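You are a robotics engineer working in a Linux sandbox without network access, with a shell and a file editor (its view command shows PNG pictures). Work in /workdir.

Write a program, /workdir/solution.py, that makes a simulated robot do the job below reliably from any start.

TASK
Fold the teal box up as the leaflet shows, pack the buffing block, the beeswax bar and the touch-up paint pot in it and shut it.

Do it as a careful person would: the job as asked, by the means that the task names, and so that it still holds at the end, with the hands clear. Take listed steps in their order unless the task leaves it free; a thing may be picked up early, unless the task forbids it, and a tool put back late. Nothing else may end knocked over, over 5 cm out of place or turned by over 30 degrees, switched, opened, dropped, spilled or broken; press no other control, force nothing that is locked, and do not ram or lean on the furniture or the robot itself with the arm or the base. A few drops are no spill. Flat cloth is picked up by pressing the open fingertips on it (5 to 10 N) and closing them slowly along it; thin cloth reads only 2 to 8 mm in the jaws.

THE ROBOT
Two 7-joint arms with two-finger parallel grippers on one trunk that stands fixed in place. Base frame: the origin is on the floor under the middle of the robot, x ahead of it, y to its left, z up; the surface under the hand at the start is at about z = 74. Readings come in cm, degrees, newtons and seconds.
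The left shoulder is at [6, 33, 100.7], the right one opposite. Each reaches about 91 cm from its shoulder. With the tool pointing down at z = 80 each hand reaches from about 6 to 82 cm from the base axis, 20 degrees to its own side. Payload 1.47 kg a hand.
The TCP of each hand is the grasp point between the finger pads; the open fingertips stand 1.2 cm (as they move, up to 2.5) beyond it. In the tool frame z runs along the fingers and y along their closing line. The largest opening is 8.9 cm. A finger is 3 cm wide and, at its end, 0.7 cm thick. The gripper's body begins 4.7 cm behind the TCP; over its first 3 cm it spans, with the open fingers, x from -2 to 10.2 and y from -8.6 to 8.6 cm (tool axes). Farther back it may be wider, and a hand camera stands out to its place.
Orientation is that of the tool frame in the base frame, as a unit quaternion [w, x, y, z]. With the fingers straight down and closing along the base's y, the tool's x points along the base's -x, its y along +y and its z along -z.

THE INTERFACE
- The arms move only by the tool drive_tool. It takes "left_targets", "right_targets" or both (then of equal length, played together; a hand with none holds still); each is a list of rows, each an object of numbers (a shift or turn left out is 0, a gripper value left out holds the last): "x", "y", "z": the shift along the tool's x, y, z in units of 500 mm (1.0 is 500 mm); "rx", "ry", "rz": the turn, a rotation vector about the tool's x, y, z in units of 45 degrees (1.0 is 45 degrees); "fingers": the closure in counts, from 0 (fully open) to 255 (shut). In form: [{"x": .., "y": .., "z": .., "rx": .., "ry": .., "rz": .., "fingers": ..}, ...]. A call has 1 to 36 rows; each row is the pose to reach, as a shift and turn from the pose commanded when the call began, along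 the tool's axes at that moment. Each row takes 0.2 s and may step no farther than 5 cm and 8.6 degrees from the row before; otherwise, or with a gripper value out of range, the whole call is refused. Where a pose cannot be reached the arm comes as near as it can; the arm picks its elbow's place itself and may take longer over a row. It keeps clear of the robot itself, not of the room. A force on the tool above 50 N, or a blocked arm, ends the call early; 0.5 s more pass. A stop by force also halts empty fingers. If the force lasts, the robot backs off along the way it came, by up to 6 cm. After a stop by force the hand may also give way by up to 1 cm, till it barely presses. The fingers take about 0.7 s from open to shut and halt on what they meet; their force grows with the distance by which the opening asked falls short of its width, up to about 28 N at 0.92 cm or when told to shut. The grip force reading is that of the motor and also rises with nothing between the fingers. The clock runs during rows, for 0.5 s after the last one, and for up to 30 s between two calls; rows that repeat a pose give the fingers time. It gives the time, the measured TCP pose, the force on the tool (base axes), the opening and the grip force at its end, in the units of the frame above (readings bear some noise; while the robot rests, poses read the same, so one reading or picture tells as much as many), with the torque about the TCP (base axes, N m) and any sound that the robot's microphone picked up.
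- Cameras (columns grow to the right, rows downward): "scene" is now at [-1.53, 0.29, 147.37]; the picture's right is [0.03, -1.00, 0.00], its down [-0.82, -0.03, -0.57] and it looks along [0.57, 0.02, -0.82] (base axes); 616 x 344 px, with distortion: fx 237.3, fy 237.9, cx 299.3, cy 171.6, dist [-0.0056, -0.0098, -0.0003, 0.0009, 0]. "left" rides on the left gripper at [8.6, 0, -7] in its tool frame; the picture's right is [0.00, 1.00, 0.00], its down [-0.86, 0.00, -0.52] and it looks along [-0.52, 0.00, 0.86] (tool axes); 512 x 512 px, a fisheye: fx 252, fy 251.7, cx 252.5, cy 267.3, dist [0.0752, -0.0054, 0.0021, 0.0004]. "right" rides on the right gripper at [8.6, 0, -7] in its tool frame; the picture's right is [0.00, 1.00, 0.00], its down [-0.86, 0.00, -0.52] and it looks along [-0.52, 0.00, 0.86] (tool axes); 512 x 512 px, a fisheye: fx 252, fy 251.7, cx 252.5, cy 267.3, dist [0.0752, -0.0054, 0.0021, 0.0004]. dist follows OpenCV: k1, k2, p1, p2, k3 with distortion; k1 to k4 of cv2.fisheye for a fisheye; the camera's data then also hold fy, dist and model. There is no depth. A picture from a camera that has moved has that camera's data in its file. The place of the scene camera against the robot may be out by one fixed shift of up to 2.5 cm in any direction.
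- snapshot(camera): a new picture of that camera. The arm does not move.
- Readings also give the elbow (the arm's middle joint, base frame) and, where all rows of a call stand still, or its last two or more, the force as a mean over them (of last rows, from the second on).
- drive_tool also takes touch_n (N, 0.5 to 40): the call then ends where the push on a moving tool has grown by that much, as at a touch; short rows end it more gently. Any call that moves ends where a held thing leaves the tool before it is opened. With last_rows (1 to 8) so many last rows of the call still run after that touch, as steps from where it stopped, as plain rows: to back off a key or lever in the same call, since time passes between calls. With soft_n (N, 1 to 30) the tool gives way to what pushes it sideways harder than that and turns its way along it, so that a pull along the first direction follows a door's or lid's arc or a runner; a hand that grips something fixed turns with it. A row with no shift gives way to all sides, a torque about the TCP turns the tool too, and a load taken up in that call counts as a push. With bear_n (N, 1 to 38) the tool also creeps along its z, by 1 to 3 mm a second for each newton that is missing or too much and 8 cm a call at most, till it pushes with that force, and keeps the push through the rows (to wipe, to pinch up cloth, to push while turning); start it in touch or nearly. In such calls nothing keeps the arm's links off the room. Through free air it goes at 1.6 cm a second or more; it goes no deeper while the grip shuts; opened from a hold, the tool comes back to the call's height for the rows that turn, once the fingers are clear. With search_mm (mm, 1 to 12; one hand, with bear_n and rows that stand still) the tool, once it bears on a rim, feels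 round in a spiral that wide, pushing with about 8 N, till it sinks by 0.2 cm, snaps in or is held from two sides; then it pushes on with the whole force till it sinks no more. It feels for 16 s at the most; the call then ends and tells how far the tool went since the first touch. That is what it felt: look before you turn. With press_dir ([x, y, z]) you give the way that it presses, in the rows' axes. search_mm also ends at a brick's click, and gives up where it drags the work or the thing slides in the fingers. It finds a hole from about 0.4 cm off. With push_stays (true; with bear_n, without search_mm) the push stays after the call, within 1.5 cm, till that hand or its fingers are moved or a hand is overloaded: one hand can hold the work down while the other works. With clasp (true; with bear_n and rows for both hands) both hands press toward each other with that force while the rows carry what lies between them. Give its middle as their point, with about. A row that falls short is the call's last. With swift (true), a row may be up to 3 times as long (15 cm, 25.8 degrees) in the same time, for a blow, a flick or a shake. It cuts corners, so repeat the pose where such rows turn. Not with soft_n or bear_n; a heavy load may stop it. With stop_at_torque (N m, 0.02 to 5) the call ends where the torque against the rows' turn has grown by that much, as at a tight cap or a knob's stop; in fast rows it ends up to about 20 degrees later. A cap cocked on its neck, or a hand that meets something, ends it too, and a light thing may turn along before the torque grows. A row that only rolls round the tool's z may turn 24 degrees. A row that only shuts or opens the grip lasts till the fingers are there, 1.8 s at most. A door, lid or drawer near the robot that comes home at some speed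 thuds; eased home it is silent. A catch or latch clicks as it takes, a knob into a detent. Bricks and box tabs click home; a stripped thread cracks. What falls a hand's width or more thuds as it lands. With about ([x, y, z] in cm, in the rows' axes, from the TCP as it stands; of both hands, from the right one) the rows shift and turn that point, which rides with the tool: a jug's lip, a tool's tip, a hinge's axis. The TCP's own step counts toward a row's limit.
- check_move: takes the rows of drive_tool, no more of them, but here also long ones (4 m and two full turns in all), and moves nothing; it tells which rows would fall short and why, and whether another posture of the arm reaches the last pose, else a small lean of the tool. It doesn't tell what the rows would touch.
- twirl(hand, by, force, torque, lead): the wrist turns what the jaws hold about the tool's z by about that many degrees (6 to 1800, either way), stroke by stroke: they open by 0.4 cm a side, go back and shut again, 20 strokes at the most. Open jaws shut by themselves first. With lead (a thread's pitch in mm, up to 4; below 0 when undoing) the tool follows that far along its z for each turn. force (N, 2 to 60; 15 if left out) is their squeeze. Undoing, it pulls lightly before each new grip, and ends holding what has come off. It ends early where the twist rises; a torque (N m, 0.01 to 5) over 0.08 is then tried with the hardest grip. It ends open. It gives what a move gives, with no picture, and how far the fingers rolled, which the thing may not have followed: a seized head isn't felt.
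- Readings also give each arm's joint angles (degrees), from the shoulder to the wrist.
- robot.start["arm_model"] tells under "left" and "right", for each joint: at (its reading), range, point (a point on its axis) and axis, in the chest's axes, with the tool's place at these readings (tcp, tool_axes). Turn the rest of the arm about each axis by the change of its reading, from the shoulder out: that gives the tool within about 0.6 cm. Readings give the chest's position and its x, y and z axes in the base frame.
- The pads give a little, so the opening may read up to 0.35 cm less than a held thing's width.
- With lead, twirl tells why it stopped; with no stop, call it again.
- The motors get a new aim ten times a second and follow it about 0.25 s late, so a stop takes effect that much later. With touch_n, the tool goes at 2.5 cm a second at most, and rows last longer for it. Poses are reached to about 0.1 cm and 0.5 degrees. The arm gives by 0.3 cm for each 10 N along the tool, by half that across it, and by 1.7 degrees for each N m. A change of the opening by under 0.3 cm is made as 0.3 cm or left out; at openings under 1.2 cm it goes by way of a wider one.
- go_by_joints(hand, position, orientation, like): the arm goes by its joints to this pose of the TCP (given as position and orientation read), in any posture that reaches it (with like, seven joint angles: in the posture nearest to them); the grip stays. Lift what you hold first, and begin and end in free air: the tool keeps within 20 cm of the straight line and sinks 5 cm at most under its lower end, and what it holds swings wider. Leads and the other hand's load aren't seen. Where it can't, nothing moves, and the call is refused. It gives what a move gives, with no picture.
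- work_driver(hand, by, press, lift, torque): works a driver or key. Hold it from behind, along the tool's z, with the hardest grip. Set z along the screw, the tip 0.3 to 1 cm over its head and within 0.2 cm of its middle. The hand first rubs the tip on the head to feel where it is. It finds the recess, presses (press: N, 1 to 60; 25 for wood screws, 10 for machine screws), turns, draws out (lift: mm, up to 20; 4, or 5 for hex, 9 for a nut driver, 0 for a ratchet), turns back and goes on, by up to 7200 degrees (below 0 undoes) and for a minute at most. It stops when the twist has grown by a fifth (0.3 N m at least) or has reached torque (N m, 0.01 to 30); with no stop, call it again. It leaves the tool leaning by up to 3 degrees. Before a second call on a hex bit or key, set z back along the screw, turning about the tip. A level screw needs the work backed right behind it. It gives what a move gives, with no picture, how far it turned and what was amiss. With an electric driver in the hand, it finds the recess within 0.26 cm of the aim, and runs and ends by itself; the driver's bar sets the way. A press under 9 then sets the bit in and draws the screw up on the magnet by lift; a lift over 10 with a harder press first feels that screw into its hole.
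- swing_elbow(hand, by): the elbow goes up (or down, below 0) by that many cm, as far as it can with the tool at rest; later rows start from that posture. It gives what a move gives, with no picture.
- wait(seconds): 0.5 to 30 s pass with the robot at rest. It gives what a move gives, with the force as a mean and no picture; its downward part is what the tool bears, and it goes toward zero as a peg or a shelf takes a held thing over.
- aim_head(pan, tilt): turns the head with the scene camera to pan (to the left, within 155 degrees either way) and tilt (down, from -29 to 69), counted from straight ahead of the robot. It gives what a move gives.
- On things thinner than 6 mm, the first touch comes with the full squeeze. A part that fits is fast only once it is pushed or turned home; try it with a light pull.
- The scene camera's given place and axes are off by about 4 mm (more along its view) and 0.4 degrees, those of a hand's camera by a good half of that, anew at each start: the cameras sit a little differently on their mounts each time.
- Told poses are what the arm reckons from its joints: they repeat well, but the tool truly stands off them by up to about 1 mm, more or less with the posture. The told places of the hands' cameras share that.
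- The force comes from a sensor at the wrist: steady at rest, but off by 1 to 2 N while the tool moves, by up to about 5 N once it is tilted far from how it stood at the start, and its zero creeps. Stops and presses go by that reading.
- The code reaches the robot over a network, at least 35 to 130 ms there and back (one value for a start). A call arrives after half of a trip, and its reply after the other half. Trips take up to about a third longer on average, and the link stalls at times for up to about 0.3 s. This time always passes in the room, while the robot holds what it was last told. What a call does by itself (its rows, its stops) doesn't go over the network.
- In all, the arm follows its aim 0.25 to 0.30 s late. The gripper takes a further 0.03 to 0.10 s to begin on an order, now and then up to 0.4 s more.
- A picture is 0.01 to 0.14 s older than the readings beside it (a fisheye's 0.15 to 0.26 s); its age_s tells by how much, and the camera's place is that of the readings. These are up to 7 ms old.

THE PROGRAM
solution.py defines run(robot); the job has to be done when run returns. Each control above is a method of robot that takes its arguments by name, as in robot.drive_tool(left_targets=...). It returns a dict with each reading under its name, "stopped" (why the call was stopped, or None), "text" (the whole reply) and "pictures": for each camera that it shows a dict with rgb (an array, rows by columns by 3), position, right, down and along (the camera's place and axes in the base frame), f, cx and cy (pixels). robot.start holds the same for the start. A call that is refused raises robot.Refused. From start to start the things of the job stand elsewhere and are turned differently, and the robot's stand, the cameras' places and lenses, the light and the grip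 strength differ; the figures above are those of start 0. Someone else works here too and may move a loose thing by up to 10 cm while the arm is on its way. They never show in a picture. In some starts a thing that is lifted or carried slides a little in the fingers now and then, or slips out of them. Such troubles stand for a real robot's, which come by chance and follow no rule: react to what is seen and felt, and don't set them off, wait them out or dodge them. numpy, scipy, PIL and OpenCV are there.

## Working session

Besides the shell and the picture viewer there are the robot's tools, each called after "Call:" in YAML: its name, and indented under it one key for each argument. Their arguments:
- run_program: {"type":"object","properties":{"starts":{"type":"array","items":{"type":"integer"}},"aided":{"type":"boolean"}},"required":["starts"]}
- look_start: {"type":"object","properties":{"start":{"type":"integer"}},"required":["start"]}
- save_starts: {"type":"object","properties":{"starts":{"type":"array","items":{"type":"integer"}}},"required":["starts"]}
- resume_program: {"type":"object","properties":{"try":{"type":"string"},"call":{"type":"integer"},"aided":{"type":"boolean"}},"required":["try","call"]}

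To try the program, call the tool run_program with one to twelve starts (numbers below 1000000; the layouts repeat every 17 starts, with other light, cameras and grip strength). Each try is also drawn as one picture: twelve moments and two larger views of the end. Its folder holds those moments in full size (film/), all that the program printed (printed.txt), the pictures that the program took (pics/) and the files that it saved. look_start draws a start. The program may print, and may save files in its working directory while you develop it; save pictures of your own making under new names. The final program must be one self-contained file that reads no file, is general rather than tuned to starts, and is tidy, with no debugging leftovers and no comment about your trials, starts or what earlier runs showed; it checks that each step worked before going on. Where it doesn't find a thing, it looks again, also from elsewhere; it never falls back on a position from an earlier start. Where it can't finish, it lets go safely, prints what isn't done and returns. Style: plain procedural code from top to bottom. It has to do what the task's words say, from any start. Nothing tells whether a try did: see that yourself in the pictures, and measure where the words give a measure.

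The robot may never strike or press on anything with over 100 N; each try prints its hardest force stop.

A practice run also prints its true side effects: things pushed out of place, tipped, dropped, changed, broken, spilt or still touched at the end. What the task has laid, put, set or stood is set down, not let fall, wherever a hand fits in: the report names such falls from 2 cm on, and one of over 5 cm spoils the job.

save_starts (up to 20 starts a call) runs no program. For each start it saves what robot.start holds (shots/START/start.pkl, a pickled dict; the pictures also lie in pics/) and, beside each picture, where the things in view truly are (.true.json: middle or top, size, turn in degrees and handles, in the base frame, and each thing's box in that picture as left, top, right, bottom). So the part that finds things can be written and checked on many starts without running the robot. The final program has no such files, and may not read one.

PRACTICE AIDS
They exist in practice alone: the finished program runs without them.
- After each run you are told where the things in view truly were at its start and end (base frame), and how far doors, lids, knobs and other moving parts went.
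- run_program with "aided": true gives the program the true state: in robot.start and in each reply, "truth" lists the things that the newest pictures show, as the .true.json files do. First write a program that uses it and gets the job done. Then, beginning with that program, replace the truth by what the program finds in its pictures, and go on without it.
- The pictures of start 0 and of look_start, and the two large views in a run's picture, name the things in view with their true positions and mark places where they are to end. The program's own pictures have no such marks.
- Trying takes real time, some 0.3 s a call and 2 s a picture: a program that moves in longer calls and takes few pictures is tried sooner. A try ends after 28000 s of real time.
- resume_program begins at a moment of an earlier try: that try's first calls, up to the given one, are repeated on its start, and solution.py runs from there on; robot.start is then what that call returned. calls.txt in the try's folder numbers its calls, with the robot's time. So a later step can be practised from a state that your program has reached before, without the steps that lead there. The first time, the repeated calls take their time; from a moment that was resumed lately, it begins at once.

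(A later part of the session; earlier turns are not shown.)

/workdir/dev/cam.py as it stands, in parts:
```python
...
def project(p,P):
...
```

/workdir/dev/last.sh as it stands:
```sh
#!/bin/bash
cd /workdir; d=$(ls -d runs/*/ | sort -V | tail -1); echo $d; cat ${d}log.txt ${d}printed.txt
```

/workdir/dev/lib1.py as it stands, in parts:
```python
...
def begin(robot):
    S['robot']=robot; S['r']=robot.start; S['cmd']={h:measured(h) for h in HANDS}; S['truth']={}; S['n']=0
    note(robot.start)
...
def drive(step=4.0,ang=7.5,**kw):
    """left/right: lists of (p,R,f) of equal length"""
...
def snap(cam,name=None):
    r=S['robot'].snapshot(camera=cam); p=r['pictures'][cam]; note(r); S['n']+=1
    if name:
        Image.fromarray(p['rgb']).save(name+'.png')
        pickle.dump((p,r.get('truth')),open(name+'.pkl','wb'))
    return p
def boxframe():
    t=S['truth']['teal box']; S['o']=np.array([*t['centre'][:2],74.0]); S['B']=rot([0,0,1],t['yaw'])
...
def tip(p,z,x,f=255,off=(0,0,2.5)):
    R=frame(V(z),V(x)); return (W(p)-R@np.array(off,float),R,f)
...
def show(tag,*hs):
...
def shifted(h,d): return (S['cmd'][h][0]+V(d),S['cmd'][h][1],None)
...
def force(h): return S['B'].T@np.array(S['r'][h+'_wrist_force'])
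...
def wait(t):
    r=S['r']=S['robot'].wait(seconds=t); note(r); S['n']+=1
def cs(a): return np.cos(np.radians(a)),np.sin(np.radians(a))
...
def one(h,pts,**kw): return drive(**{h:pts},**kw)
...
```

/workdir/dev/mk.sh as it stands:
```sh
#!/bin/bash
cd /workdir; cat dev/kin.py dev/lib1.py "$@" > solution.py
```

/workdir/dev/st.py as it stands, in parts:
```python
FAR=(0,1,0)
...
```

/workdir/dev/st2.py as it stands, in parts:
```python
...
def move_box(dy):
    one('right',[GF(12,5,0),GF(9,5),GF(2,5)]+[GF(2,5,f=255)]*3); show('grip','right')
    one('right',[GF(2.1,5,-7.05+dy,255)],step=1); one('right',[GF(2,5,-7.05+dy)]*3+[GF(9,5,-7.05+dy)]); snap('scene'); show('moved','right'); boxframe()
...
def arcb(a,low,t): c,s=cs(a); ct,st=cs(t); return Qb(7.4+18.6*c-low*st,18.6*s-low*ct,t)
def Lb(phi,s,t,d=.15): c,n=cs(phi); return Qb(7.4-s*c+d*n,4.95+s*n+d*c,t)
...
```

Call:
resume_program:
  try: "runs/036_start10"
  call: 158
  aided: true

```text
start 10: the program ran to its end; ended at 434 s after 32 calls; force stops 0; side effects: none; picture: runs/047_start10/film.png
truly, at the start (base frame, cm): teal box middle [42.3, 11.4, 74.1], turned -94.0 degrees; buffing block middle [59.4, -12.2, 75.9], turned 97.0 degrees; teal box inside top [42.5, 11.4, 74.3], turned -94.0 degrees; beeswax bar middle [51.5, -13.9, 75.9], turned 108.0 degrees; touch-up paint pot middle [43.7, -15.5, 76.1], turned 102.0 degrees; teal box left back ear middle [52.8, 21.8, 74.1], turned to 0.0 degrees (shut 90.0, open 0.0); teal box left side middle [43.1, 22.4, 74.1], turned to 0.0 degrees (shut 90.0, open 0.0); teal box back wall middle [52.1, 10.7, 74.1], turned to -0.0 degrees (shut 90.0, open 0.0); teal box left lid wing middle [62.4, 20.1, 74.1], turned to 0.0 degrees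 (shut 90.0, open 0.0); teal box left front ear middle [33.1, 23.1, 74.1], turned to -0.0 degrees (shut 90.0, open 0.0); teal box lid middle [61.4, 10.1, 74.1], turned to 0.0 degrees (shut 90.0, open 0.0); teal box front wall middle [32.5, 12.1, 74.1], turned to -0.0 degrees (shut 90.0, open 0.0); small goods board middle [51.5, -13.9, 74.4], turned 102.0 degrees; teal box wall top middle [29.8, 12.2, 74.1], turned to -0.0 degrees (shut 90.0, open 0.0); teal box right back ear middle [51.3, -0.3, 74.1], turned to 0.0 degrees (shut 90.0, open 0.0); teal box right side middle [41.6, 0.4, 74.1], turned to 0.0 degrees (shut 90.0, open 0.0)
truly, at the end (base frame, cm): teal box middle [33.9, 17.2, 74.1], turned -88.0 degrees; buffing block middle [59.4, -12.2, 75.9], turned 97.0 degrees; teal box inside top [34.1, 17.2, 74.3], turned -88.0 degrees; beeswax bar middle [51.5, -13.9, 75.9], turned 108.0 degrees; touch-up paint pot middle [43.7, -15.5, 76.1], turned 102.0 degrees; teal box right front ear middle [27.0, 11.2, 76.6], turned to 89.6 degrees (shut 90.0, open 0.0); teal box wall top middle [26.8, 17.0, 79.0], turned to 85.0 degrees (shut 90.0, open 0.0); teal box lid flap middle [53.5, 17.8, 89.6], turned to 55.0 degrees (shut 90.0, open 0.0); teal box inner wall middle [27.2, 17.0, 76.6], turned to 94.1 degrees (shut 90.0, open 0.0); teal box front wall middle [26.5, 17.0, 76.6], turned to 89.4 degrees (shut 90.0, open 0.0); teal box right side middle [34.2, 8.5, 76.6], turned to 89.0 degrees (shut 90.0, open 0.0); teal box right back ear middle [41.0, 11.5, 76.6], turned to 92.3 degrees (shut 90.0, open 0.0); teal box lid middle [49.5, 17.7, 82.5], turned to 7.0 degrees (shut 90.0, open 0.0); teal box left lid wing middle [48.0, 25.8, 84.0], turned to 93.5 degrees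 (shut 90.0, open 0.0); teal box right lid wing middle [48.6, 9.8, 83.9], turned to 100.3 degrees (shut 90.0, open 0.0); teal box left side middle [33.6, 25.9, 76.6], turned to 89.0 degrees (shut 90.0, open 0.0)
truly, parts that move: teal box left back ear turns from 90 (shut) to 0 (open) degrees: 0 at the start, 0 to 172 on the way, 92.3 at the end; teal box left side turns from 90 (shut) to 0 (open) degrees: 0 at the start, 0 to 89 on the way, 89 at the end; teal box back wall turns from 90 (shut) to 0 (open) degrees: -0 at the start, -0.1 to 90.6 on the way, 41.6 at the end; teal box left lid wing turns from 90 (shut) to 0 (open) degrees: 0 at the start, 0 to 97.4 on the way, 93.5 at the end; teal box left front ear turns from 90 (shut) to 0 (open) degrees: -0 at the start, -0 to -0 on the way, -0 at the end; teal box lid turns from 90 (shut) to 0 (open) degrees: 0 at the start, -0.9 to 20.3 on the way, 7 at the end; teal box front wall turns from 90 (shut) to 0 (open) degrees: -0 at the start, -0 to 90.5 on the way, 89.4 at the end; teal box wall top turns from 90 (shut) to 0 (open) degrees: -0 at the start, -0 to 85.7 on the way, 85 at the end
```

```bash
cd /workdir; dev/last.sh; tail -1 runs/047*/calls.txt
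```

```text
runs/047_start10/
  0 start     LS=89 RS=89 LB=76 RB=78 WT=85 LW=97 RW=100 FL=29 box=0.0,0.0,0.2,-88,t0
  2 grip      FW=90 r:(-0.14,-7.10,2.07) F=(-1,-0,0) o=0.97
  5 moved     box=-0.0,-6.0,0.2,-88,t0 r:(-0.20,-13.12,9.11) F=(-1,-0,0) o=4.97
  7 hold      r:(-0.22,15.09,0.28) F=(3,-4,15)
  9 flap      FL=110 l:(-0.07,26.66,2.76) F=(1,3,0) r:(-0.25,15.13,0.28) F=(3,-4,15)
 10 flap      FL=55
 12 grip      r:(2.81,-7.14,2.02) F=(-1,1,2) o=0.97
 15 ear max   LB=172 box=-0.5,-0.3,0.2,-87,t0 l:(-7.06,3.50,1.35) F=(5,-0,0)
 16 ear       LB=92 box=-0.1,-0.1,0.1,-88,t0
 18 ear max   RB=172 box=0.4,-0.0,0.2,-90,t0 l:(7.04,3.57,1.34) F=(-4,2,0)
 19 ear       RB=92 box=-0.1,-0.1,0.2,-88,t0
 20 grip      LW=95 l:(-8.11,20.54,1.17) F=(1,-0,0) o=0.27
 21 lift 10   BW=6 LID=3 box=-0.1,-0.1,0.2,-88,t1 l:(-8.22,20.18,3.42) F=(1,0,-0) o=0.32
 22 lift 25   FW=90 BW=16 LID=8 LW=93 l:(-8.18,19.01,6.63) F=(0,3,-2) o=0.32
 23 lift 40   BW=32 l:(-8.14,16.96,9.43) F=(1,2,-1) o=0.35
 24 lift 55   BW=50 LID=6 l:(-8.16,14.15,11.68) F=(1,2,-1) o=0.41
 25 back      BW=28 LID=2 box=-0.1,-0.2,0.2,-89,t0 l:(-8.05,18.21,7.56) F=(1,1,0) o=0.32
 26 rest      BW=14 LID=-1 box=-0.1,-0.1,0.2,-88,t0
 28 push      BW=91 LID=20 box=-0.1,-0.1,0.3,-88,t1 l:(-0.05,4.61,14.97) F=(1,2,0)
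 30 up        BW=42 LID=7 box=-0.1,-0.1,0.2,-88,t0
 32 ready     FW=89
190 433.5 s snapshot
```

```bash
cd /workdir; cat > dev/e.py <<'E'
def Qb(y,z,t=20): return tip((0,y,z),(0,-cs(t)[1],-cs(t)[0]),FAR,255,(-1.45,0,2.5))
def run(robot):
    begin(robot); boxframe(); show('start')
    def T(y,z,t=25): return tip((0,y,z),(0,cs(t)[1],-cs(t)[0]),(1,0,0),255,(0,-.7,2.5))
    def Fl(phi,th,r,t=25):
        c,s=cs(phi); a,b=cs(phi-th)
        return T(7.4-13.85*c-r*a+.15*b,4.95+13.85*s+r*b+.15*a,t)
    one('right',[T(-9,9,35),T(-9,3,35),T(-7.7,3,35)],step=1); show('stop','right')
    one('left',[arcb(a,3,t) for a,t in ((35,0),(45,20),(60,20),(75,20),(90,20),(97,20))],step=1); show('push','left','right')
    for a in ((78,7,20),(60,6,10),(45,5,0),(33,4,0),(22,4,0)):
        one('left',[Lb(*a)],step=.4); show(f'shut {a[0]}','left','right')
    one('right',[T(-11,4,35),T(-12,10)],step=1); show('off','right')
    one('right',[T(-9,10.5),Fl(24,50,3)],step=.5); show('at','right')
    snap('right','r0')
    for th in (65,80,92,104):
        one('right',[Fl(24,th,2.8)],step=.3); show(f'th {th}','left','right')
    snap('right','r1')
    for phi,r in ((19,2.5),(15,2.1),(12,1.4)):
        drive(left=[Lb(phi-2,4,0)],right=[Fl(phi,104,r)],step=.3); show(f'phi {phi}','left','right')
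    one('right',[shifted('right',(0,-2,1))],step=.5); show('away','left')
    one('right',[T(-8,10),T(-4,10)],step=1)
    for z in (7,6,5.5,5.1,4.8):
        one('right',[T(-4,z+.7)],step=.4); show(f'press {z}','right')
    one('left',[Lb(10,4,0,8)],step=1); show('left up','right')
    for z in (5.1,5.4,6,8):
        one('right',[T(-4,z+.7)],step=.4); show(f'up {z}','right')
    wait(10); snap('scene','s0'); snap('right','r2'); show('end')
E
dev/mk.sh dev/st.py dev/st2.py dev/e.py
```

```text
(no output)
```

Call:
resume_program:
  try: "runs/047_start10"
  call: 190
  aided: true

```text
start 10: the program ran to its end; ended at 491 s after 33 calls; force stops 0; side effects: care box is still touched; picture: runs/048_start10/film.png
truly, at the start (base frame, cm): teal box middle [42.3, 11.4, 74.1], turned -94.0 degrees; buffing block middle [59.4, -12.2, 75.9], turned 97.0 degrees; teal box inside top [42.5, 11.4, 74.3], turned -94.0 degrees; beeswax bar middle [51.5, -13.9, 75.9], turned 108.0 degrees; touch-up paint pot middle [43.7, -15.5, 76.1], turned 102.0 degrees; teal box left back ear middle [52.8, 21.8, 74.1], turned to 0.0 degrees (shut 90.0, open 0.0); teal box left side middle [43.1, 22.4, 74.1], turned to 0.0 degrees (shut 90.0, open 0.0); teal box back wall middle [52.1, 10.7, 74.1], turned to -0.0 degrees (shut 90.0, open 0.0); teal box left lid wing middle [62.4, 20.1, 74.1], turned to 0.0 degrees (shut 90.0, open 0.0); teal box left front ear middle [33.1, 23.1, 74.1], turned to -0.0 degrees (shut 90.0, open 0.0); teal box lid middle [61.4, 10.1, 74.1], turned to 0.0 degrees (shut 90.0, open 0.0); teal box front wall middle [32.5, 12.1, 74.1], turned to -0.0 degrees (shut 90.0, open 0.0); small goods board middle [51.5, -13.9, 74.4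], turned 102.0 degrees; teal box wall top middle [29.8, 12.2, 74.1], turned to -0.0 degrees (shut 90.0, open 0.0); teal box right back ear middle [51.3, -0.3, 74.1], turned to 0.0 degrees (shut 90.0, open 0.0); teal box right side middle [41.6, 0.4, 74.1], turned to 0.0 degrees (shut 90.0, open 0.0)
truly, at the end (base frame, cm): teal box middle [16.7, 16.7, 74.1], turned -89.0 degrees; buffing block middle [59.4, -12.2, 75.9], turned 97.0 degrees; teal box inside top [16.9, 16.7, 74.3], turned -89.0 degrees; beeswax bar middle [51.5, -13.9, 75.9], turned 108.0 degrees; touch-up paint pot middle [43.7, -15.5, 76.1], turned 102.0 degrees; teal box lid flap middle [36.9, 17.2, 89.2], turned to 53.3 degrees (shut 90.0, open 0.0); teal box lid middle [32.6, 17.1, 82.3], turned to 7.1 degrees (shut 90.0, open 0.0); teal box right lid wing middle [31.6, 9.2, 83.7], turned to 100.2 degrees (shut 90.0, open 0.0); teal box left lid wing middle [31.2, 25.1, 83.7], turned to 93.5 degrees (shut 90.0, open 0.0); teal box back wall middle [26.0, 16.9, 75.7], turned to 39.9 degrees (shut 90.0, open 0.0); teal box right back ear middle [23.9, 10.9, 76.6], turned to 91.8 degrees (shut 90.0, open 0.0); teal box left back ear middle [23.6, 22.8, 76.6], turned to 91.9 degrees (shut 90.0, open 0.0); teal box right side middle [16.9, 8.0, 76.6], turned to 89.0 degrees (shut 90.0, open 0.0); teal box left side middle [16.5, 25.4, 76.6], turned to 89.0 degrees (shut 90.0, open 0.0); teal box wall top middle [9.6, 16.5, 79.0], turned to 85.0 degrees (shut 90.0, open 0.0); teal box inner wall middle [10.0, 16.5, 76.6], turned to 94.1 degrees (shut 90.0, open 0.0)
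truly, parts that move: teal box left back ear turns from 90 (shut) to 0 (open) degrees: 0 at the start, 0 to 172 on the way, 91.9 at the end; teal box left side turns from 90 (shut) to 0 (open) degrees: 0 at the start, 0 to 89 on the way, 89 at the end; teal box back wall turns from 90 (shut) to 0 (open) degrees: -0 at the start, -0.1 to 90.6 on the way, 39.9 at the end; teal box left lid wing turns from 90 (shut) to 0 (open) degrees: 0 at the start, 0 to 97.4 on the way, 93.5 at the end; teal box left front ear turns from 90 (shut) to 0 (open) degrees: -0 at the start, -0 to -0 on the way, -0 at the end; teal box lid turns from 90 (shut) to 0 (open) degrees: 0 at the start, -0.9 to 20.3 on the way, 7.1 at the end; teal box front wall turns from 90 (shut) to 0 (open) degrees: -0 at the start, -0 to 90.5 on the way, 89.4 at the end; teal box wall top turns from 90 (shut) to 0 (open) degrees: -0 at the start, -0 to 85.7 on the way, 85 at the end
```

```bash
cd /workdir; dev/last.sh
```

```text
runs/048_start10/
  0 start     LS=89 RS=89 LB=92 RB=92 FW=89 WT=85 BW=42 LID=7 LW=94 RW=100 FL=55 box=0.0,0.0,0.1,-88,t0
   ! 1 right hand out of reach, approached as far as the arm can: row 8 (row 8: the arm would meet the robot's body; short by 0.5 cm and 3.0 degrees)
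  1 stop      r:(0.35,-9.40,8.56) F=(-1,-0,0)
  2 push      BW=57 LID=9 box=0.1,-11.3,0.2,-88,t0 l:(0.00,5.50,15.14) F=(0,0,0) r:(0.36,-9.40,8.56) F=(-1,-0,0)
  3 shut 78   BW=48 l:(0.05,7.45,11.37) F=(1,-0,1) r:(0.36,-9.40,8.56) F=(-1,-0,0)
  4 shut 60   BW=52 box=0.1,-11.8,0.1,-88,t0 l:(0.02,6.01,10.00) F=(0,-0,0) r:(0.36,-9.40,8.56) F=(-1,-0,0)
  5 shut 45   BW=48 box=-0.0,-14.5,0.1,-88,t0 l:(-0.02,5.44,8.66) F=(0,-0,1) r:(0.36,-9.40,8.56) F=(-1,-0,0)
  6 shut 33   BW=44 LID=7 box=-0.1,-15.8,0.1,-89,t0 l:(-0.02,5.61,7.22) F=(0,-0,0) r:(0.36,-9.40,8.56) F=(-1,-0,0)
  7 shut 22   box=-0.2,-16.6,0.2,-89,t0 l:(-0.03,5.18,6.58) F=(0,-0,0) r:(0.36,-9.40,8.56) F=(-1,-0,0)
   ! 8 right hand out of reach, approached as far as the arm can: row 2 (row 2: the arm would meet the robot's body; short by 0.9 cm and 0.0 degrees)
  8 off       BW=43 r:(0.32,-9.74,7.71) F=(-1,-0,0)
  9 at        r:(-0.00,-8.61,9.16) F=(-1,-0,0)
 11 th 65     IW=94 l:(-0.03,5.23,6.61) F=(0,-0,0) r:(0.00,-8.08,8.58) F=(-1,-0,0)
 12 th 80     l:(-0.03,5.23,6.61) F=(0,-0,0) r:(0.00,-7.53,8.11) F=(-1,-0,0)
 13 th 92     l:(-0.03,5.23,6.61) F=(0,-0,0) r:(-0.00,-7.07,7.76) F=(-1,-0,0)
 14 th 104    l:(-0.03,5.23,6.61) F=(0,-0,0) r:(0.02,-6.47,7.62) F=(-1,-0,0)
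 16 phi 19    l:(-0.02,5.11,6.30) F=(0,-0,0) r:(-0.03,-6.68,6.70) F=(-1,-0,0)
 17 phi 15    FL=54 box=-0.1,-17.0,0.2,-89,t0 l:(0.08,5.01,5.98) F=(0,-1,0) r:(-0.01,-6.74,6.13) F=(-1,-0,0)
 18 phi 12    l:(0.06,5.00,5.82) F=(0,-0,0) r:(-0.00,-6.83,6.13) F=(-1,-0,0)
 19 away      l:(0.05,4.98,5.81) F=(0,-1,0)
 21 press 7   r:(-0.01,-4.65,7.35) F=(-1,-0,0)
 22 press 6   r:(-0.05,-4.60,6.47) F=(-1,-0,0)
 23 press 5.5 r:(-0.05,-4.65,5.91) F=(-1,-0,0)
 24 press 5.1 BW=42 r:(-0.06,-4.60,5.58) F=(-1,-1,1)
 25 press 4.8 BW=40 LID=10 r:(-0.07,-4.63,5.33) F=(-1,-1,2)
 26 left up   LID=7 r:(-0.02,-4.59,5.26) F=(-1,-1,0)
 27 up 5.1    r:(-0.03,-4.63,5.56) F=(-1,-1,0)
 28 up 5.4    r:(-0.01,-4.61,5.88) F=(-1,-0,0)
 29 up 6      r:(0.01,-4.60,6.43) F=(-1,-0,0)
 30 up 8      r:(0.06,-4.62,8.38) F=(-1,-0,0)
 33 end      
```

```bash
cd /workdir; python3 - <<'E'
s=open('dev/e.py').read()
s=s.replace("begin(robot); boxframe(); show('start')","begin(robot); boxframe(); show('start')\n    one('left',[Qb(32,22,0)]); move_box(7)")
s=s.replace("T(-9,9,35),T(-9,3,35),T(-7.7,3,35)","T(-9,9,25),T(-9,3,25),T(-7.7,3,25)").replace("T(-11,4,35)","T(-11,4,25)")
open('dev/e.py','w').write(s)
E
dev/mk.sh dev/st.py dev/st2.py dev/e.py
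```

```text
(no output)
```

Call:
resume_program:
  try: "runs/047_start10"
  call: 190
  aided: true

```text
start 10: the program ran to its end; ended at 506 s after 39 calls; force stops 1, the hardest at 52 N; side effects: care box lid is still touched; picture: runs/049_start10/film.png
truly, at the start (base frame, cm): teal box middle [42.3, 11.4, 74.1], turned -94.0 degrees; buffing block middle [59.4, -12.2, 75.9], turned 97.0 degrees; teal box inside top [42.5, 11.4, 74.3], turned -94.0 degrees; beeswax bar middle [51.5, -13.9, 75.9], turned 108.0 degrees; touch-up paint pot middle [43.7, -15.5, 76.1], turned 102.0 degrees; teal box left back ear middle [52.8, 21.8, 74.1], turned to 0.0 degrees (shut 90.0, open 0.0); teal box left side middle [43.1, 22.4, 74.1], turned to 0.0 degrees (shut 90.0, open 0.0); teal box back wall middle [52.1, 10.7, 74.1], turned to -0.0 degrees (shut 90.0, open 0.0); teal box left lid wing middle [62.4, 20.1, 74.1], turned to 0.0 degrees (shut 90.0, open 0.0); teal box left front ear middle [33.1, 23.1, 74.1], turned to -0.0 degrees (shut 90.0, open 0.0); teal box lid middle [61.4, 10.1, 74.1], turned to 0.0 degrees (shut 90.0, open 0.0); teal box front wall middle [32.5, 12.1, 74.1], turned to -0.0 degrees (shut 90.0, open 0.0); small goods board middle [51.5, -13.9, 74.4], turned 102.0 degrees; teal box wall top middle [29.8, 12.2, 74.1], turned to -0.0 degrees (shut 90.0, open 0.0); teal box right back ear middle [51.3, -0.3, 74.1], turned to 0.0 degrees (shut 90.0, open 0.0); teal box right side middle [41.6, 0.4, 74.1], turned to 0.0 degrees (shut 90.0, open 0.0)
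truly, at the end (base frame, cm): teal box middle [40.9, 17.4, 74.1], turned -88.0 degrees; buffing block middle [59.4, -12.2, 75.9], turned 97.0 degrees; beeswax bar middle [51.5, -13.9, 75.9], turned 108.0 degrees; touch-up paint pot middle [43.7, -15.5, 76.1], turned 102.0 degrees; teal box lid flap middle [33.4, 17.1, 81.5], turned to 38.6 degrees (shut 90.0, open 0.0); teal box wall top middle [33.8, 17.2, 78.9], turned to 94.7 degrees (shut 90.0, open 0.0); teal box lid middle [41.9, 17.4, 80.6], turned to 78.8 degrees (shut 90.0, open 0.0); teal box front wall middle [33.5, 17.1, 76.6], turned to 89.4 degrees (shut 90.0, open 0.0); teal box right front ear middle [34.0, 11.4, 76.6], turned to 89.6 degrees (shut 90.0, open 0.0); teal box right lid wing middle [41.4, 9.5, 79.0], turned to 99.9 degrees (shut 90.0, open 0.0); teal box left lid wing middle [40.9, 25.5, 78.9], turned to 93.5 degrees (shut 90.0, open 0.0); teal box left side middle [40.6, 26.1, 76.6], turned to 89.7 degrees (shut 90.0, open 0.0); teal box right side middle [41.2, 8.7, 76.6], turned to 89.7 degrees (shut 90.0, open 0.0); teal box back wall middle [48.5, 17.7, 76.6], turned to 87.0 degrees (shut 90.0, open 0.0); teal box right back ear middle [48.2, 11.7, 76.6], turned to 90.0 degrees (shut 90.0, open 0.0); small goods board middle [51.5, -13.9, 74.4], turned 102.0 degrees
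truly, parts that move: teal box left back ear turns from 90 (shut) to 0 (open) degrees: 0 at the start, 0 to 92.3 on the way, 92.2 at the end; teal box left side turns from 90 (shut) to 0 (open) degrees: 0 at the start, 0 to 89.7 on the way, 89.7 at the end; teal box back wall turns from 90 (shut) to 0 (open) degrees: -0 at the start, -0 to 90.6 on the way, 87 at the end; teal box left lid wing turns from 90 (shut) to 0 (open) degrees: 0 at the start, 0 to 93.5 on the way, 93.5 at the end; teal box left front ear turns from 90 (shut) to 0 (open) degrees: -0 at the start, -0 to -0 on the way, -0 at the end; teal box lid turns from 90 (shut) to 0 (open) degrees: 0 at the start, 0 to 87.8 on the way, 78.8 at the end; teal box front wall turns from 90 (shut) to 0 (open) degrees: -0 at the start, -0 to 89.5 on the way, 89.4 at the end; teal box wall top turns from 90 (shut) to 0 (open) degrees: -0 at the start, -0 to 94.8 on the way, 94.7 at the end
```

```bash
cd /workdir; dev/last.sh
```

```text
runs/049_start10/
  0 start     LS=89 RS=89 RF=90 RB=92 FW=89 WT=85 IW=94 LID=7 LW=94 RW=100 FL=55 box=0.0,0.0,0.1,-88,t0
  2 grip      LB=92 IW=95 BW=41 r:(0.04,-7.05,2.03) F=(-1,-0,0) o=0.97
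  5 moved     box=-0.1,7.0,0.1,-88,t0 r:(0.02,-0.09,8.95) F=(-1,-1,-0) o=5.0
  6 stop      r:(0.02,-8.30,2.73) F=(-1,-1,0)
  8 push      BW=91 LID=15 box=0.0,0.3,0.5,-88,t3 l:(-0.03,5.50,15.15) F=(1,1,1) r:(-0.01,-8.34,2.70) F=(-1,-1,0)
  9 shut 78   BW=90 LID=13 box=0.1,0.1,0.2,-88,t0 l:(0.03,7.52,11.39) F=(1,0,1) r:(-0.01,-8.33,2.70) F=(-1,-1,0)
 10 shut 60   BW=91 LID=28 l:(-0.02,6.02,10.06) F=(1,2,1) r:(-0.00,-8.37,2.71) F=(-0,-2,1)
 11 shut 45   LID=43 l:(-0.01,5.45,8.68) F=(0,1,2) r:(-0.00,-8.35,2.71) F=(-1,-3,1)
 12 shut 33   LID=52 l:(0.04,5.69,7.52) F=(1,0,5) r:(0.01,-8.33,2.72) F=(-1,-2,0)
 13 shut 22   LID=53 FL=52 l:(0.06,5.70,7.44) F=(-2,2,14) r:(-0.01,-8.43,2.66) F=(-0,-4,-1)
 14 off       LID=66 FL=43 r:(0.06,-12.59,9.70) F=(-1,-1,0)
 15 at        FL=48 r:(0.03,-8.64,9.09) F=(-1,-1,0)
 17 th 65     FL=59 l:(0.02,5.22,6.63) F=(1,-0,2) r:(-0.04,-8.10,8.58) F=(-1,-1,1)
 18 th 80     LID=67 FL=74 l:(0.02,5.25,6.64) F=(1,1,1) r:(-0.03,-7.54,8.05) F=(-1,-2,1)
 19 th 92     FL=84 l:(0.02,5.25,6.64) F=(1,1,2) r:(-0.02,-7.12,7.74) F=(-1,-3,1)
 20 th 104    BW=88 LID=69 FL=92 l:(0.06,5.33,6.67) F=(0,3,2) r:(-0.03,-6.60,7.55) F=(-1,-4,1)
 22 phi 19    BW=86 LID=75 FL=90 l:(0.05,5.22,6.44) F=(0,3,3) r:(-0.04,-6.76,6.65) F=(-0,-4,1)
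 23 phi 15    RB=89 LID=77 FL=87 l:(0.03,5.17,6.27) F=(-0,2,5) r:(-0.04,-6.92,6.11) F=(-0,-4,0)
 24 phi 12    l:(0.03,5.17,6.24) F=(-1,2,8) r:(-0.05,-6.92,6.06) F=(-1,-3,0)
 25 away      l:(0.03,5.16,6.24) F=(-1,1,8)
 27 press 7   WT=86 IW=93 FL=85 r:(-0.18,-4.39,8.79) F=(5,-4,23)
 28 press 6   WT=91 IW=88 r:(-0.29,-4.23,8.68) F=(10,-7,39)
 29 press 5.5 WT=94 IW=86 LID=78 r:(-0.33,-4.18,8.63) F=(12,-9,46)
   ! 30 stopped in row 1 (right hand): the force on the tool passed its limit at 52 N (the readings are from after the stop); the commanded pose is now the measured one
 30 press 5.1 WT=95 IW=84 FL=56 r:(-0.36,-4.12,8.53) F=(-0,-0,1)
 31 press 4.8 BW=90 LID=88 FL=21 r:(-0.17,-4.46,5.67) F=(-1,-0,7)
 32 left up   FL=19 r:(-0.17,-4.47,5.64) F=(-1,0,6)
 33 up 5.1    FL=22 r:(-0.16,-4.52,5.71) F=(-2,-0,4)
 34 up 5.4    LID=86 FL=29 r:(-0.04,-4.60,5.87) F=(-1,-0,2)
 35 up 6      LID=84 FL=38 r:(-0.01,-4.66,6.40) F=(-0,-0,1)
 36 up 8      BW=87 LID=79 r:(-0.02,-4.61,8.41) F=(-1,-0,0)
 39 end      
```

```bash
cd /workdir; cat > dev/e.py <<'E'
def Qb(y,z,t=20): return tip((0,y,z),(0,-cs(t)[1],-cs(t)[0]),FAR,255,(-1.45,0,2.5))
def run(robot):
    begin(robot); boxframe(); show('start')
    def T(y,z,t=25,u=0): return tip((0,y,z),(-np.tan(np.radians(u)),np.tan(np.radians(t)),-1),(1,0,0),255,(0,-.7,2.5))
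    def Fl(phi,th,r,t=25):
        c,s=cs(phi); a,b=cs(phi-th)
        return T(7.4-13.85*c-r*a+.15*b,4.95+13.85*s+r*b+.15*a,t)
    one('right',[T(-9,9,25),T(-9,3,30,35),T(-7.7,3,30,35)],step=1); show('stop','right')
    one('left',[arcb(a,3,t) for a,t in ((35,0),(45,20),(60,20),(75,20),(90,20),(97,20))],step=1); show('push','left','right')
    for a in ((78,7,20),(60,6,10),(45,5,0),(33,4,0),(22,4,0)):
        one('left',[Lb(*a)],step=.4); show(f'shut {a[0]}','left','right')
    one('right',[T(-11,4,30,35),T(-12,10)],step=1); show('off','right')
    one('right',[T(-9,10.5),Fl(24,50,3)],step=.5); show('at','right')
    for th in (80,104,112,120):
        one('right',[Fl(24,th,2.8)],step=.3); show(f'th {th}','left','right')
    snap('right','r1')
    for phi,r in ((19,2.5),(15,2.1),(12,1.6)):
        drive(left=[Lb(phi-2,4,0)],right=[Fl(phi,122,r)],step=.3); show(f'phi {phi}','left','right')
    one('right',[shifted('right',(0,-2,1))],step=.5); show('away','left')
    one('right',[T(-8,10),T(-4,10)],step=1)
    for z in (7,6,5.5,5.1,4.8):
        one('right',[T(-4,z+.7)],step=.4); show(f'press {z}','right')
        if force('right')[2]>15: break
    one('left',[Lb(10,4,0,8)],step=1); show('left up','right')
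    for z in (5.1,5.4,6,8):
        one('right',[T(-4,z+.7)],step=.4); show(f'up {z}','right')
    wait(10); snap('scene','s0'); snap('right','r2'); show('end')
E
dev/mk.sh dev/st.py dev/st2.py dev/e.py
```

```text
(no output)
```

Call:
resume_program:
  try: "runs/049_start10"
  call: 196
  aided: true

```text
start 10: the program ran to its end; ended at 509 s after 33 calls; force stops 0; side effects: none; picture: runs/050_start10/film.png
truly, at the start (base frame, cm): teal box middle [42.3, 11.4, 74.1], turned -94.0 degrees; buffing block middle [59.4, -12.2, 75.9], turned 97.0 degrees; teal box inside top [42.5, 11.4, 74.3], turned -94.0 degrees; beeswax bar middle [51.5, -13.9, 75.9], turned 108.0 degrees; touch-up paint pot middle [43.7, -15.5, 76.1], turned 102.0 degrees; teal box left back ear middle [52.8, 21.8, 74.1], turned to 0.0 degrees (shut 90.0, open 0.0); teal box left side middle [43.1, 22.4, 74.1], turned to 0.0 degrees (shut 90.0, open 0.0); teal box back wall middle [52.1, 10.7, 74.1], turned to -0.0 degrees (shut 90.0, open 0.0); teal box left lid wing middle [62.4, 20.1, 74.1], turned to 0.0 degrees (shut 90.0, open 0.0); teal box left front ear middle [33.1, 23.1, 74.1], turned to -0.0 degrees (shut 90.0, open 0.0); teal box lid middle [61.4, 10.1, 74.1], turned to 0.0 degrees (shut 90.0, open 0.0); teal box front wall middle [32.5, 12.1, 74.1], turned to -0.0 degrees (shut 90.0, open 0.0); small goods board middle [51.5, -13.9, 74.4], turned 102.0 degrees; teal box wall top middle [29.8, 12.2, 74.1], turned to -0.0 degrees (shut 90.0, open 0.0); teal box right back ear middle [51.3, -0.3, 74.1], turned to 0.0 degrees (shut 90.0, open 0.0); teal box right side middle [41.6, 0.4, 74.1], turned to 0.0 degrees (shut 90.0, open 0.0)
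truly, at the end (base frame, cm): teal box middle [40.9, 17.5, 74.1], turned -88.0 degrees; buffing block middle [59.4, -12.2, 75.9], turned 97.0 degrees; beeswax bar middle [51.5, -13.9, 75.9], turned 108.0 degrees; touch-up paint pot middle [43.7, -15.5, 76.1], turned 102.0 degrees; teal box wall top middle [33.8, 17.2, 79.0], turned to 84.8 degrees (shut 90.0, open 0.0); teal box lid flap middle [34.7, 17.2, 77.0], turned to 87.1 degrees (shut 90.0, open 0.0); teal box inner wall middle [34.2, 17.2, 76.6], turned to 94.3 degrees (shut 90.0, open 0.0); teal box front wall middle [33.5, 17.2, 76.6], turned to 89.4 degrees (shut 90.0, open 0.0); teal box lid middle [41.6, 17.5, 79.0], turned to 92.5 degrees (shut 90.0, open 0.0); teal box right front ear middle [34.1, 11.4, 76.6], turned to 89.6 degrees (shut 90.0, open 0.0); teal box right lid wing middle [41.6, 9.6, 77.2], turned to 99.6 degrees (shut 90.0, open 0.0); teal box left lid wing middle [41.0, 25.6, 77.1], turned to 93.5 degrees (shut 90.0, open 0.0); teal box left side middle [40.6, 26.1, 76.6], turned to 89.2 degrees (shut 90.0, open 0.0); teal box right side middle [41.3, 8.8, 76.6], turned to 89.2 degrees (shut 90.0, open 0.0); teal box back wall middle [48.5, 17.7, 76.6], turned to 87.4 degrees (shut 90.0, open 0.0); teal box right back ear middle [48.3, 11.7, 76.6], turned to 89.5 degrees (shut 90.0, open 0.0)
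truly, parts that move: teal box left back ear turns from 90 (shut) to 0 (open) degrees: 0 at the start, 0 to 92.3 on the way, 89.5 at the end; teal box left side turns from 90 (shut) to 0 (open) degrees: 0 at the start, 0 to 89.2 on the way, 89.2 at the end; teal box back wall turns from 90 (shut) to 0 (open) degrees: -0 at the start, -0 to 90.6 on the way, 87.4 at the end; teal box left lid wing turns from 90 (shut) to 0 (open) degrees: 0 at the start, 0 to 93.5 on the way, 93.5 at the end; teal box left front ear turns from 90 (shut) to 0 (open) degrees: -0 at the start, -0 to -0 on the way, -0 at the end; teal box lid turns from 90 (shut) to 0 (open) degrees: 0 at the start, 0 to 92.5 on the way, 92.5 at the end; teal box front wall turns from 90 (shut) to 0 (open) degrees: -0 at the start, -0 to 89.5 on the way, 89.4 at the end; teal box wall top turns from 90 (shut) to 0 (open) degrees: -0 at the start, -0 to 85.4 on the way, 84.8 at the end
```

```bash
cd /workdir; dev/last.sh
```

```text
runs/050_start10/
  0 start     LS=89 RS=89 RF=90 LB=92 RB=92 FW=89 WT=85 IW=94 BW=41 LID=7 FL=55 box=0.0,0.0,0.1,-88,t0
  1 stop      r:(0.00,-8.38,2.65) F=(-1,0,0)
  3 push      BW=91 LID=15 LW=94 RW=100 box=0.0,0.2,0.5,-88,t3 l:(0.12,5.53,15.19) F=(1,1,1) r:(-0.01,-8.39,2.65) F=(-1,-1,-0)
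  4 shut 78   BW=89 LID=13 box=0.1,-0.0,0.1,-88,t0 l:(0.12,7.51,11.40) F=(1,0,1) r:(0.00,-8.38,2.66) F=(-1,-1,0)
  5 shut 60   BW=91 LID=27 l:(0.10,6.06,10.06) F=(1,2,2) r:(-0.01,-8.42,2.65) F=(-1,-1,0)
  6 shut 45   LID=42 l:(0.09,5.46,8.71) F=(1,1,2) r:(0.00,-8.41,2.66) F=(-1,-1,-0)
  7 shut 33   LID=53 l:(0.12,5.61,7.42) F=(0,-0,4) r:(0.00,-8.40,2.66) F=(-1,-1,0)
  8 shut 22   LID=55 FL=54 l:(0.16,5.60,7.22) F=(-1,4,9) r:(0.01,-8.44,2.63) F=(-0,-2,-1)
  9 off       LID=64 FL=43 r:(0.02,-12.64,9.73) F=(-1,-0,0)
 10 at        FL=52 r:(-0.08,-8.67,9.07) F=(-1,-1,0)
 11 th 80     FL=77 l:(0.13,5.32,6.69) F=(1,1,2) r:(-0.07,-7.61,8.08) F=(-1,-2,1)
 12 th 104    BW=89 LID=66 FL=96 l:(0.12,5.38,6.72) F=(0,2,2) r:(-0.07,-6.62,7.56) F=(-0,-4,1)
 13 th 112    BW=87 LID=67 FL=102 l:(0.11,5.42,6.76) F=(0,3,2) r:(-0.10,-6.27,7.52) F=(0,-5,1)
 14 th 120    BW=86 LID=68 FL=109 l:(0.10,5.48,6.78) F=(0,4,3) r:(-0.09,-5.94,7.47) F=(-1,-5,1)
 16 phi 19    LID=72 l:(0.13,5.38,6.57) F=(0,4,4) r:(-0.10,-6.11,6.70) F=(-1,-5,0)
 17 phi 15    LID=74 FL=108 l:(0.12,5.28,6.38) F=(0,2,6) r:(-0.09,-6.31,6.14) F=(-2,-4,-0)
 18 phi 12    LID=76 FL=103 l:(0.12,5.26,6.25) F=(-0,3,9) r:(-0.04,-6.50,5.92) F=(-1,-4,-1)
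 19 away      LID=77 FL=92 l:(0.14,5.19,6.15) F=(0,2,8)
 21 press 7   LB=90 RB=89 LID=84 r:(-0.05,-4.67,7.44) F=(-1,-0,0)
 22 press 6   LID=88 FL=90 r:(0.01,-4.72,6.41) F=(-1,-0,2)
 23 press 5.5 LID=90 FL=89 r:(-0.02,-4.66,5.92) F=(-1,-1,1)
 24 press 5.1 BW=87 LID=91 FL=88 r:(-0.00,-4.65,5.54) F=(-1,-1,2)
 25 press 4.8 LID=92 FL=87 r:(0.01,-4.65,5.27) F=(-1,-1,2)
 26 left up   r:(0.02,-4.64,5.24) F=(-1,-0,1)
 27 up 5.1    r:(0.00,-4.66,5.43) F=(-1,-0,0)
 28 up 5.4    r:(-0.01,-4.69,5.77) F=(-1,-0,0)
 29 up 6      r:(-0.01,-4.67,6.45) F=(-1,-0,0)
 30 up 8      r:(-0.04,-4.64,8.42) F=(-0,-0,0)
 33 end      
```

```bash
cd /workdir
cp dev/e.py dev/e_shut.py; python3 - <<'E'
from PIL import Image
a=Image.open('runs/050_start10/s0.png'); b=Image.open('runs/050_start10/r1.png'); c=Image.open('runs/050_start10/r2.png')
m=Image.new('RGB',(1024+616,512)); m.paste(b,(0,0)); m.paste(c,(512,0)); m.paste(a,(1024,0)); m.save('pics/a.png')
E
```

```text
(no output)
```

View /workdir/pics/a.png

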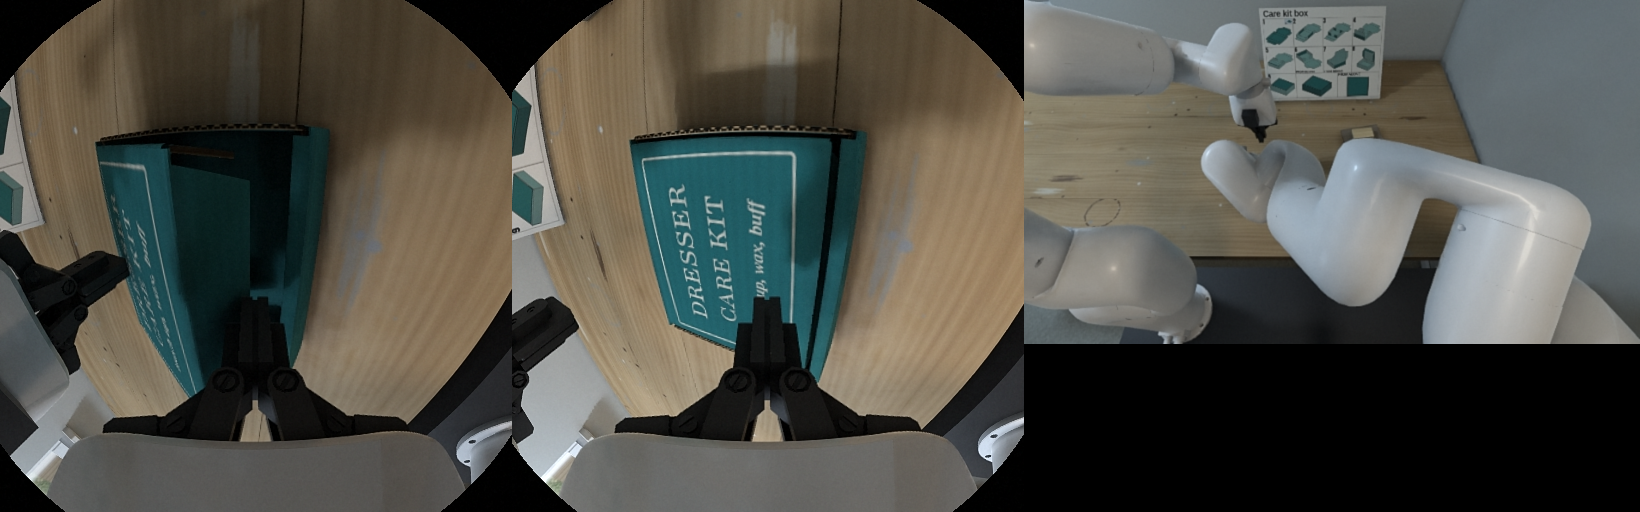

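```bash
cd /workdir; cat dev/cam.py; cat > dev/top.py <<'E'
import pickle,numpy as np,cv2,sys
sys.path.insert(0,'dev')
from cam import *
from PIL import Image,ImageDraw
ims=[]
for s in range(17):
    d=pickle.load(open(f'shots/{s}/start.pkl','rb')); p=d['pictures']['scene']
    xs=np.arange(110,10,-.4); ys=np.arange(80,-60,-.4)
    X,Y=np.meshgrid(xs,ys,indexing='ij'); P=np.stack([X,Y,np.full_like(X,74)],-1).reshape(-1,3)
    uv=project(p,P).reshape(*X.shape,2).astype(np.float32)
    im=Image.fromarray(cv2.remap(p['rgb'],uv[...,0],uv[...,1],cv2.INTER_LINEAR)); dr=ImageDraw.Draw(im)
    for x in (30,50,70,90): dr.line([(0,(110-x)/.4),(8,(110-x)/.4)],fill='red'); dr.text((10,(110-x)/.4-5),str(x),fill='yellow')
    for y in (60,40,20,0,-20,-40): dr.line([((80-y)/.4,242),((80-y)/.4,250)],fill='red'); dr.text(((80-y)/.4-5,230),str(y),fill='yellow')
    dr.text((300,2),f'#{s}',fill='red'); ims.append(im)
m=Image.new('RGB',(350*5,250*4))
for i,im in enumerate(ims): m.paste(im,(350*(i%5),250*(i//5)))
m.save('pics/a.png')
E
python3 dev/top.py
```

```text
import numpy as np, cv2, pickle
def project(p,P):
    P=np.asarray(P,float); d=P-p['position']
    x,y,z=d@p['right'],d@p['down'],d@p['along']; k=p['dist']
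    if p['model']=='fisheye':
        r=np.hypot(x,y)+1e-9; t=np.arctan2(r,z); td=t*(1+k[0]*t**2+k[1]*t**4+k[2]*t**6+k[3]*t**8)
        a,b=x/r*td,y/r*td
    else:
        a,b=x/z,y/z; r2=a*a+b*b; s=1+k[0]*r2+k[1]*r2*r2+k[4]*r2**3
        a,b=a*s+2*k[2]*a*b+k[3]*(r2+2*a*a), b*s+k[2]*(r2+2*b*b)+2*k[3]*a*b
    return np.stack([p['cx']+p['f']*a,p['cy']+p['fy']*b],-1)
def plane(p,o,ex,ey,xr,yr,s):
    xs=np.arange(xr[0],xr[1],1/s); ys=np.arange(yr[1],yr[0],-1/s)
    X,Y=np.meshgrid(xs,ys); P=np.array(o)+X[...,None]*np.array(ex)+Y[...,None]*np.array(ey)
    uv=project(p,P).astype(np.float32)
    return cv2.remap(p['rgb'],uv[...,0],uv[...,1],cv2.INTER_CUBIC)
```

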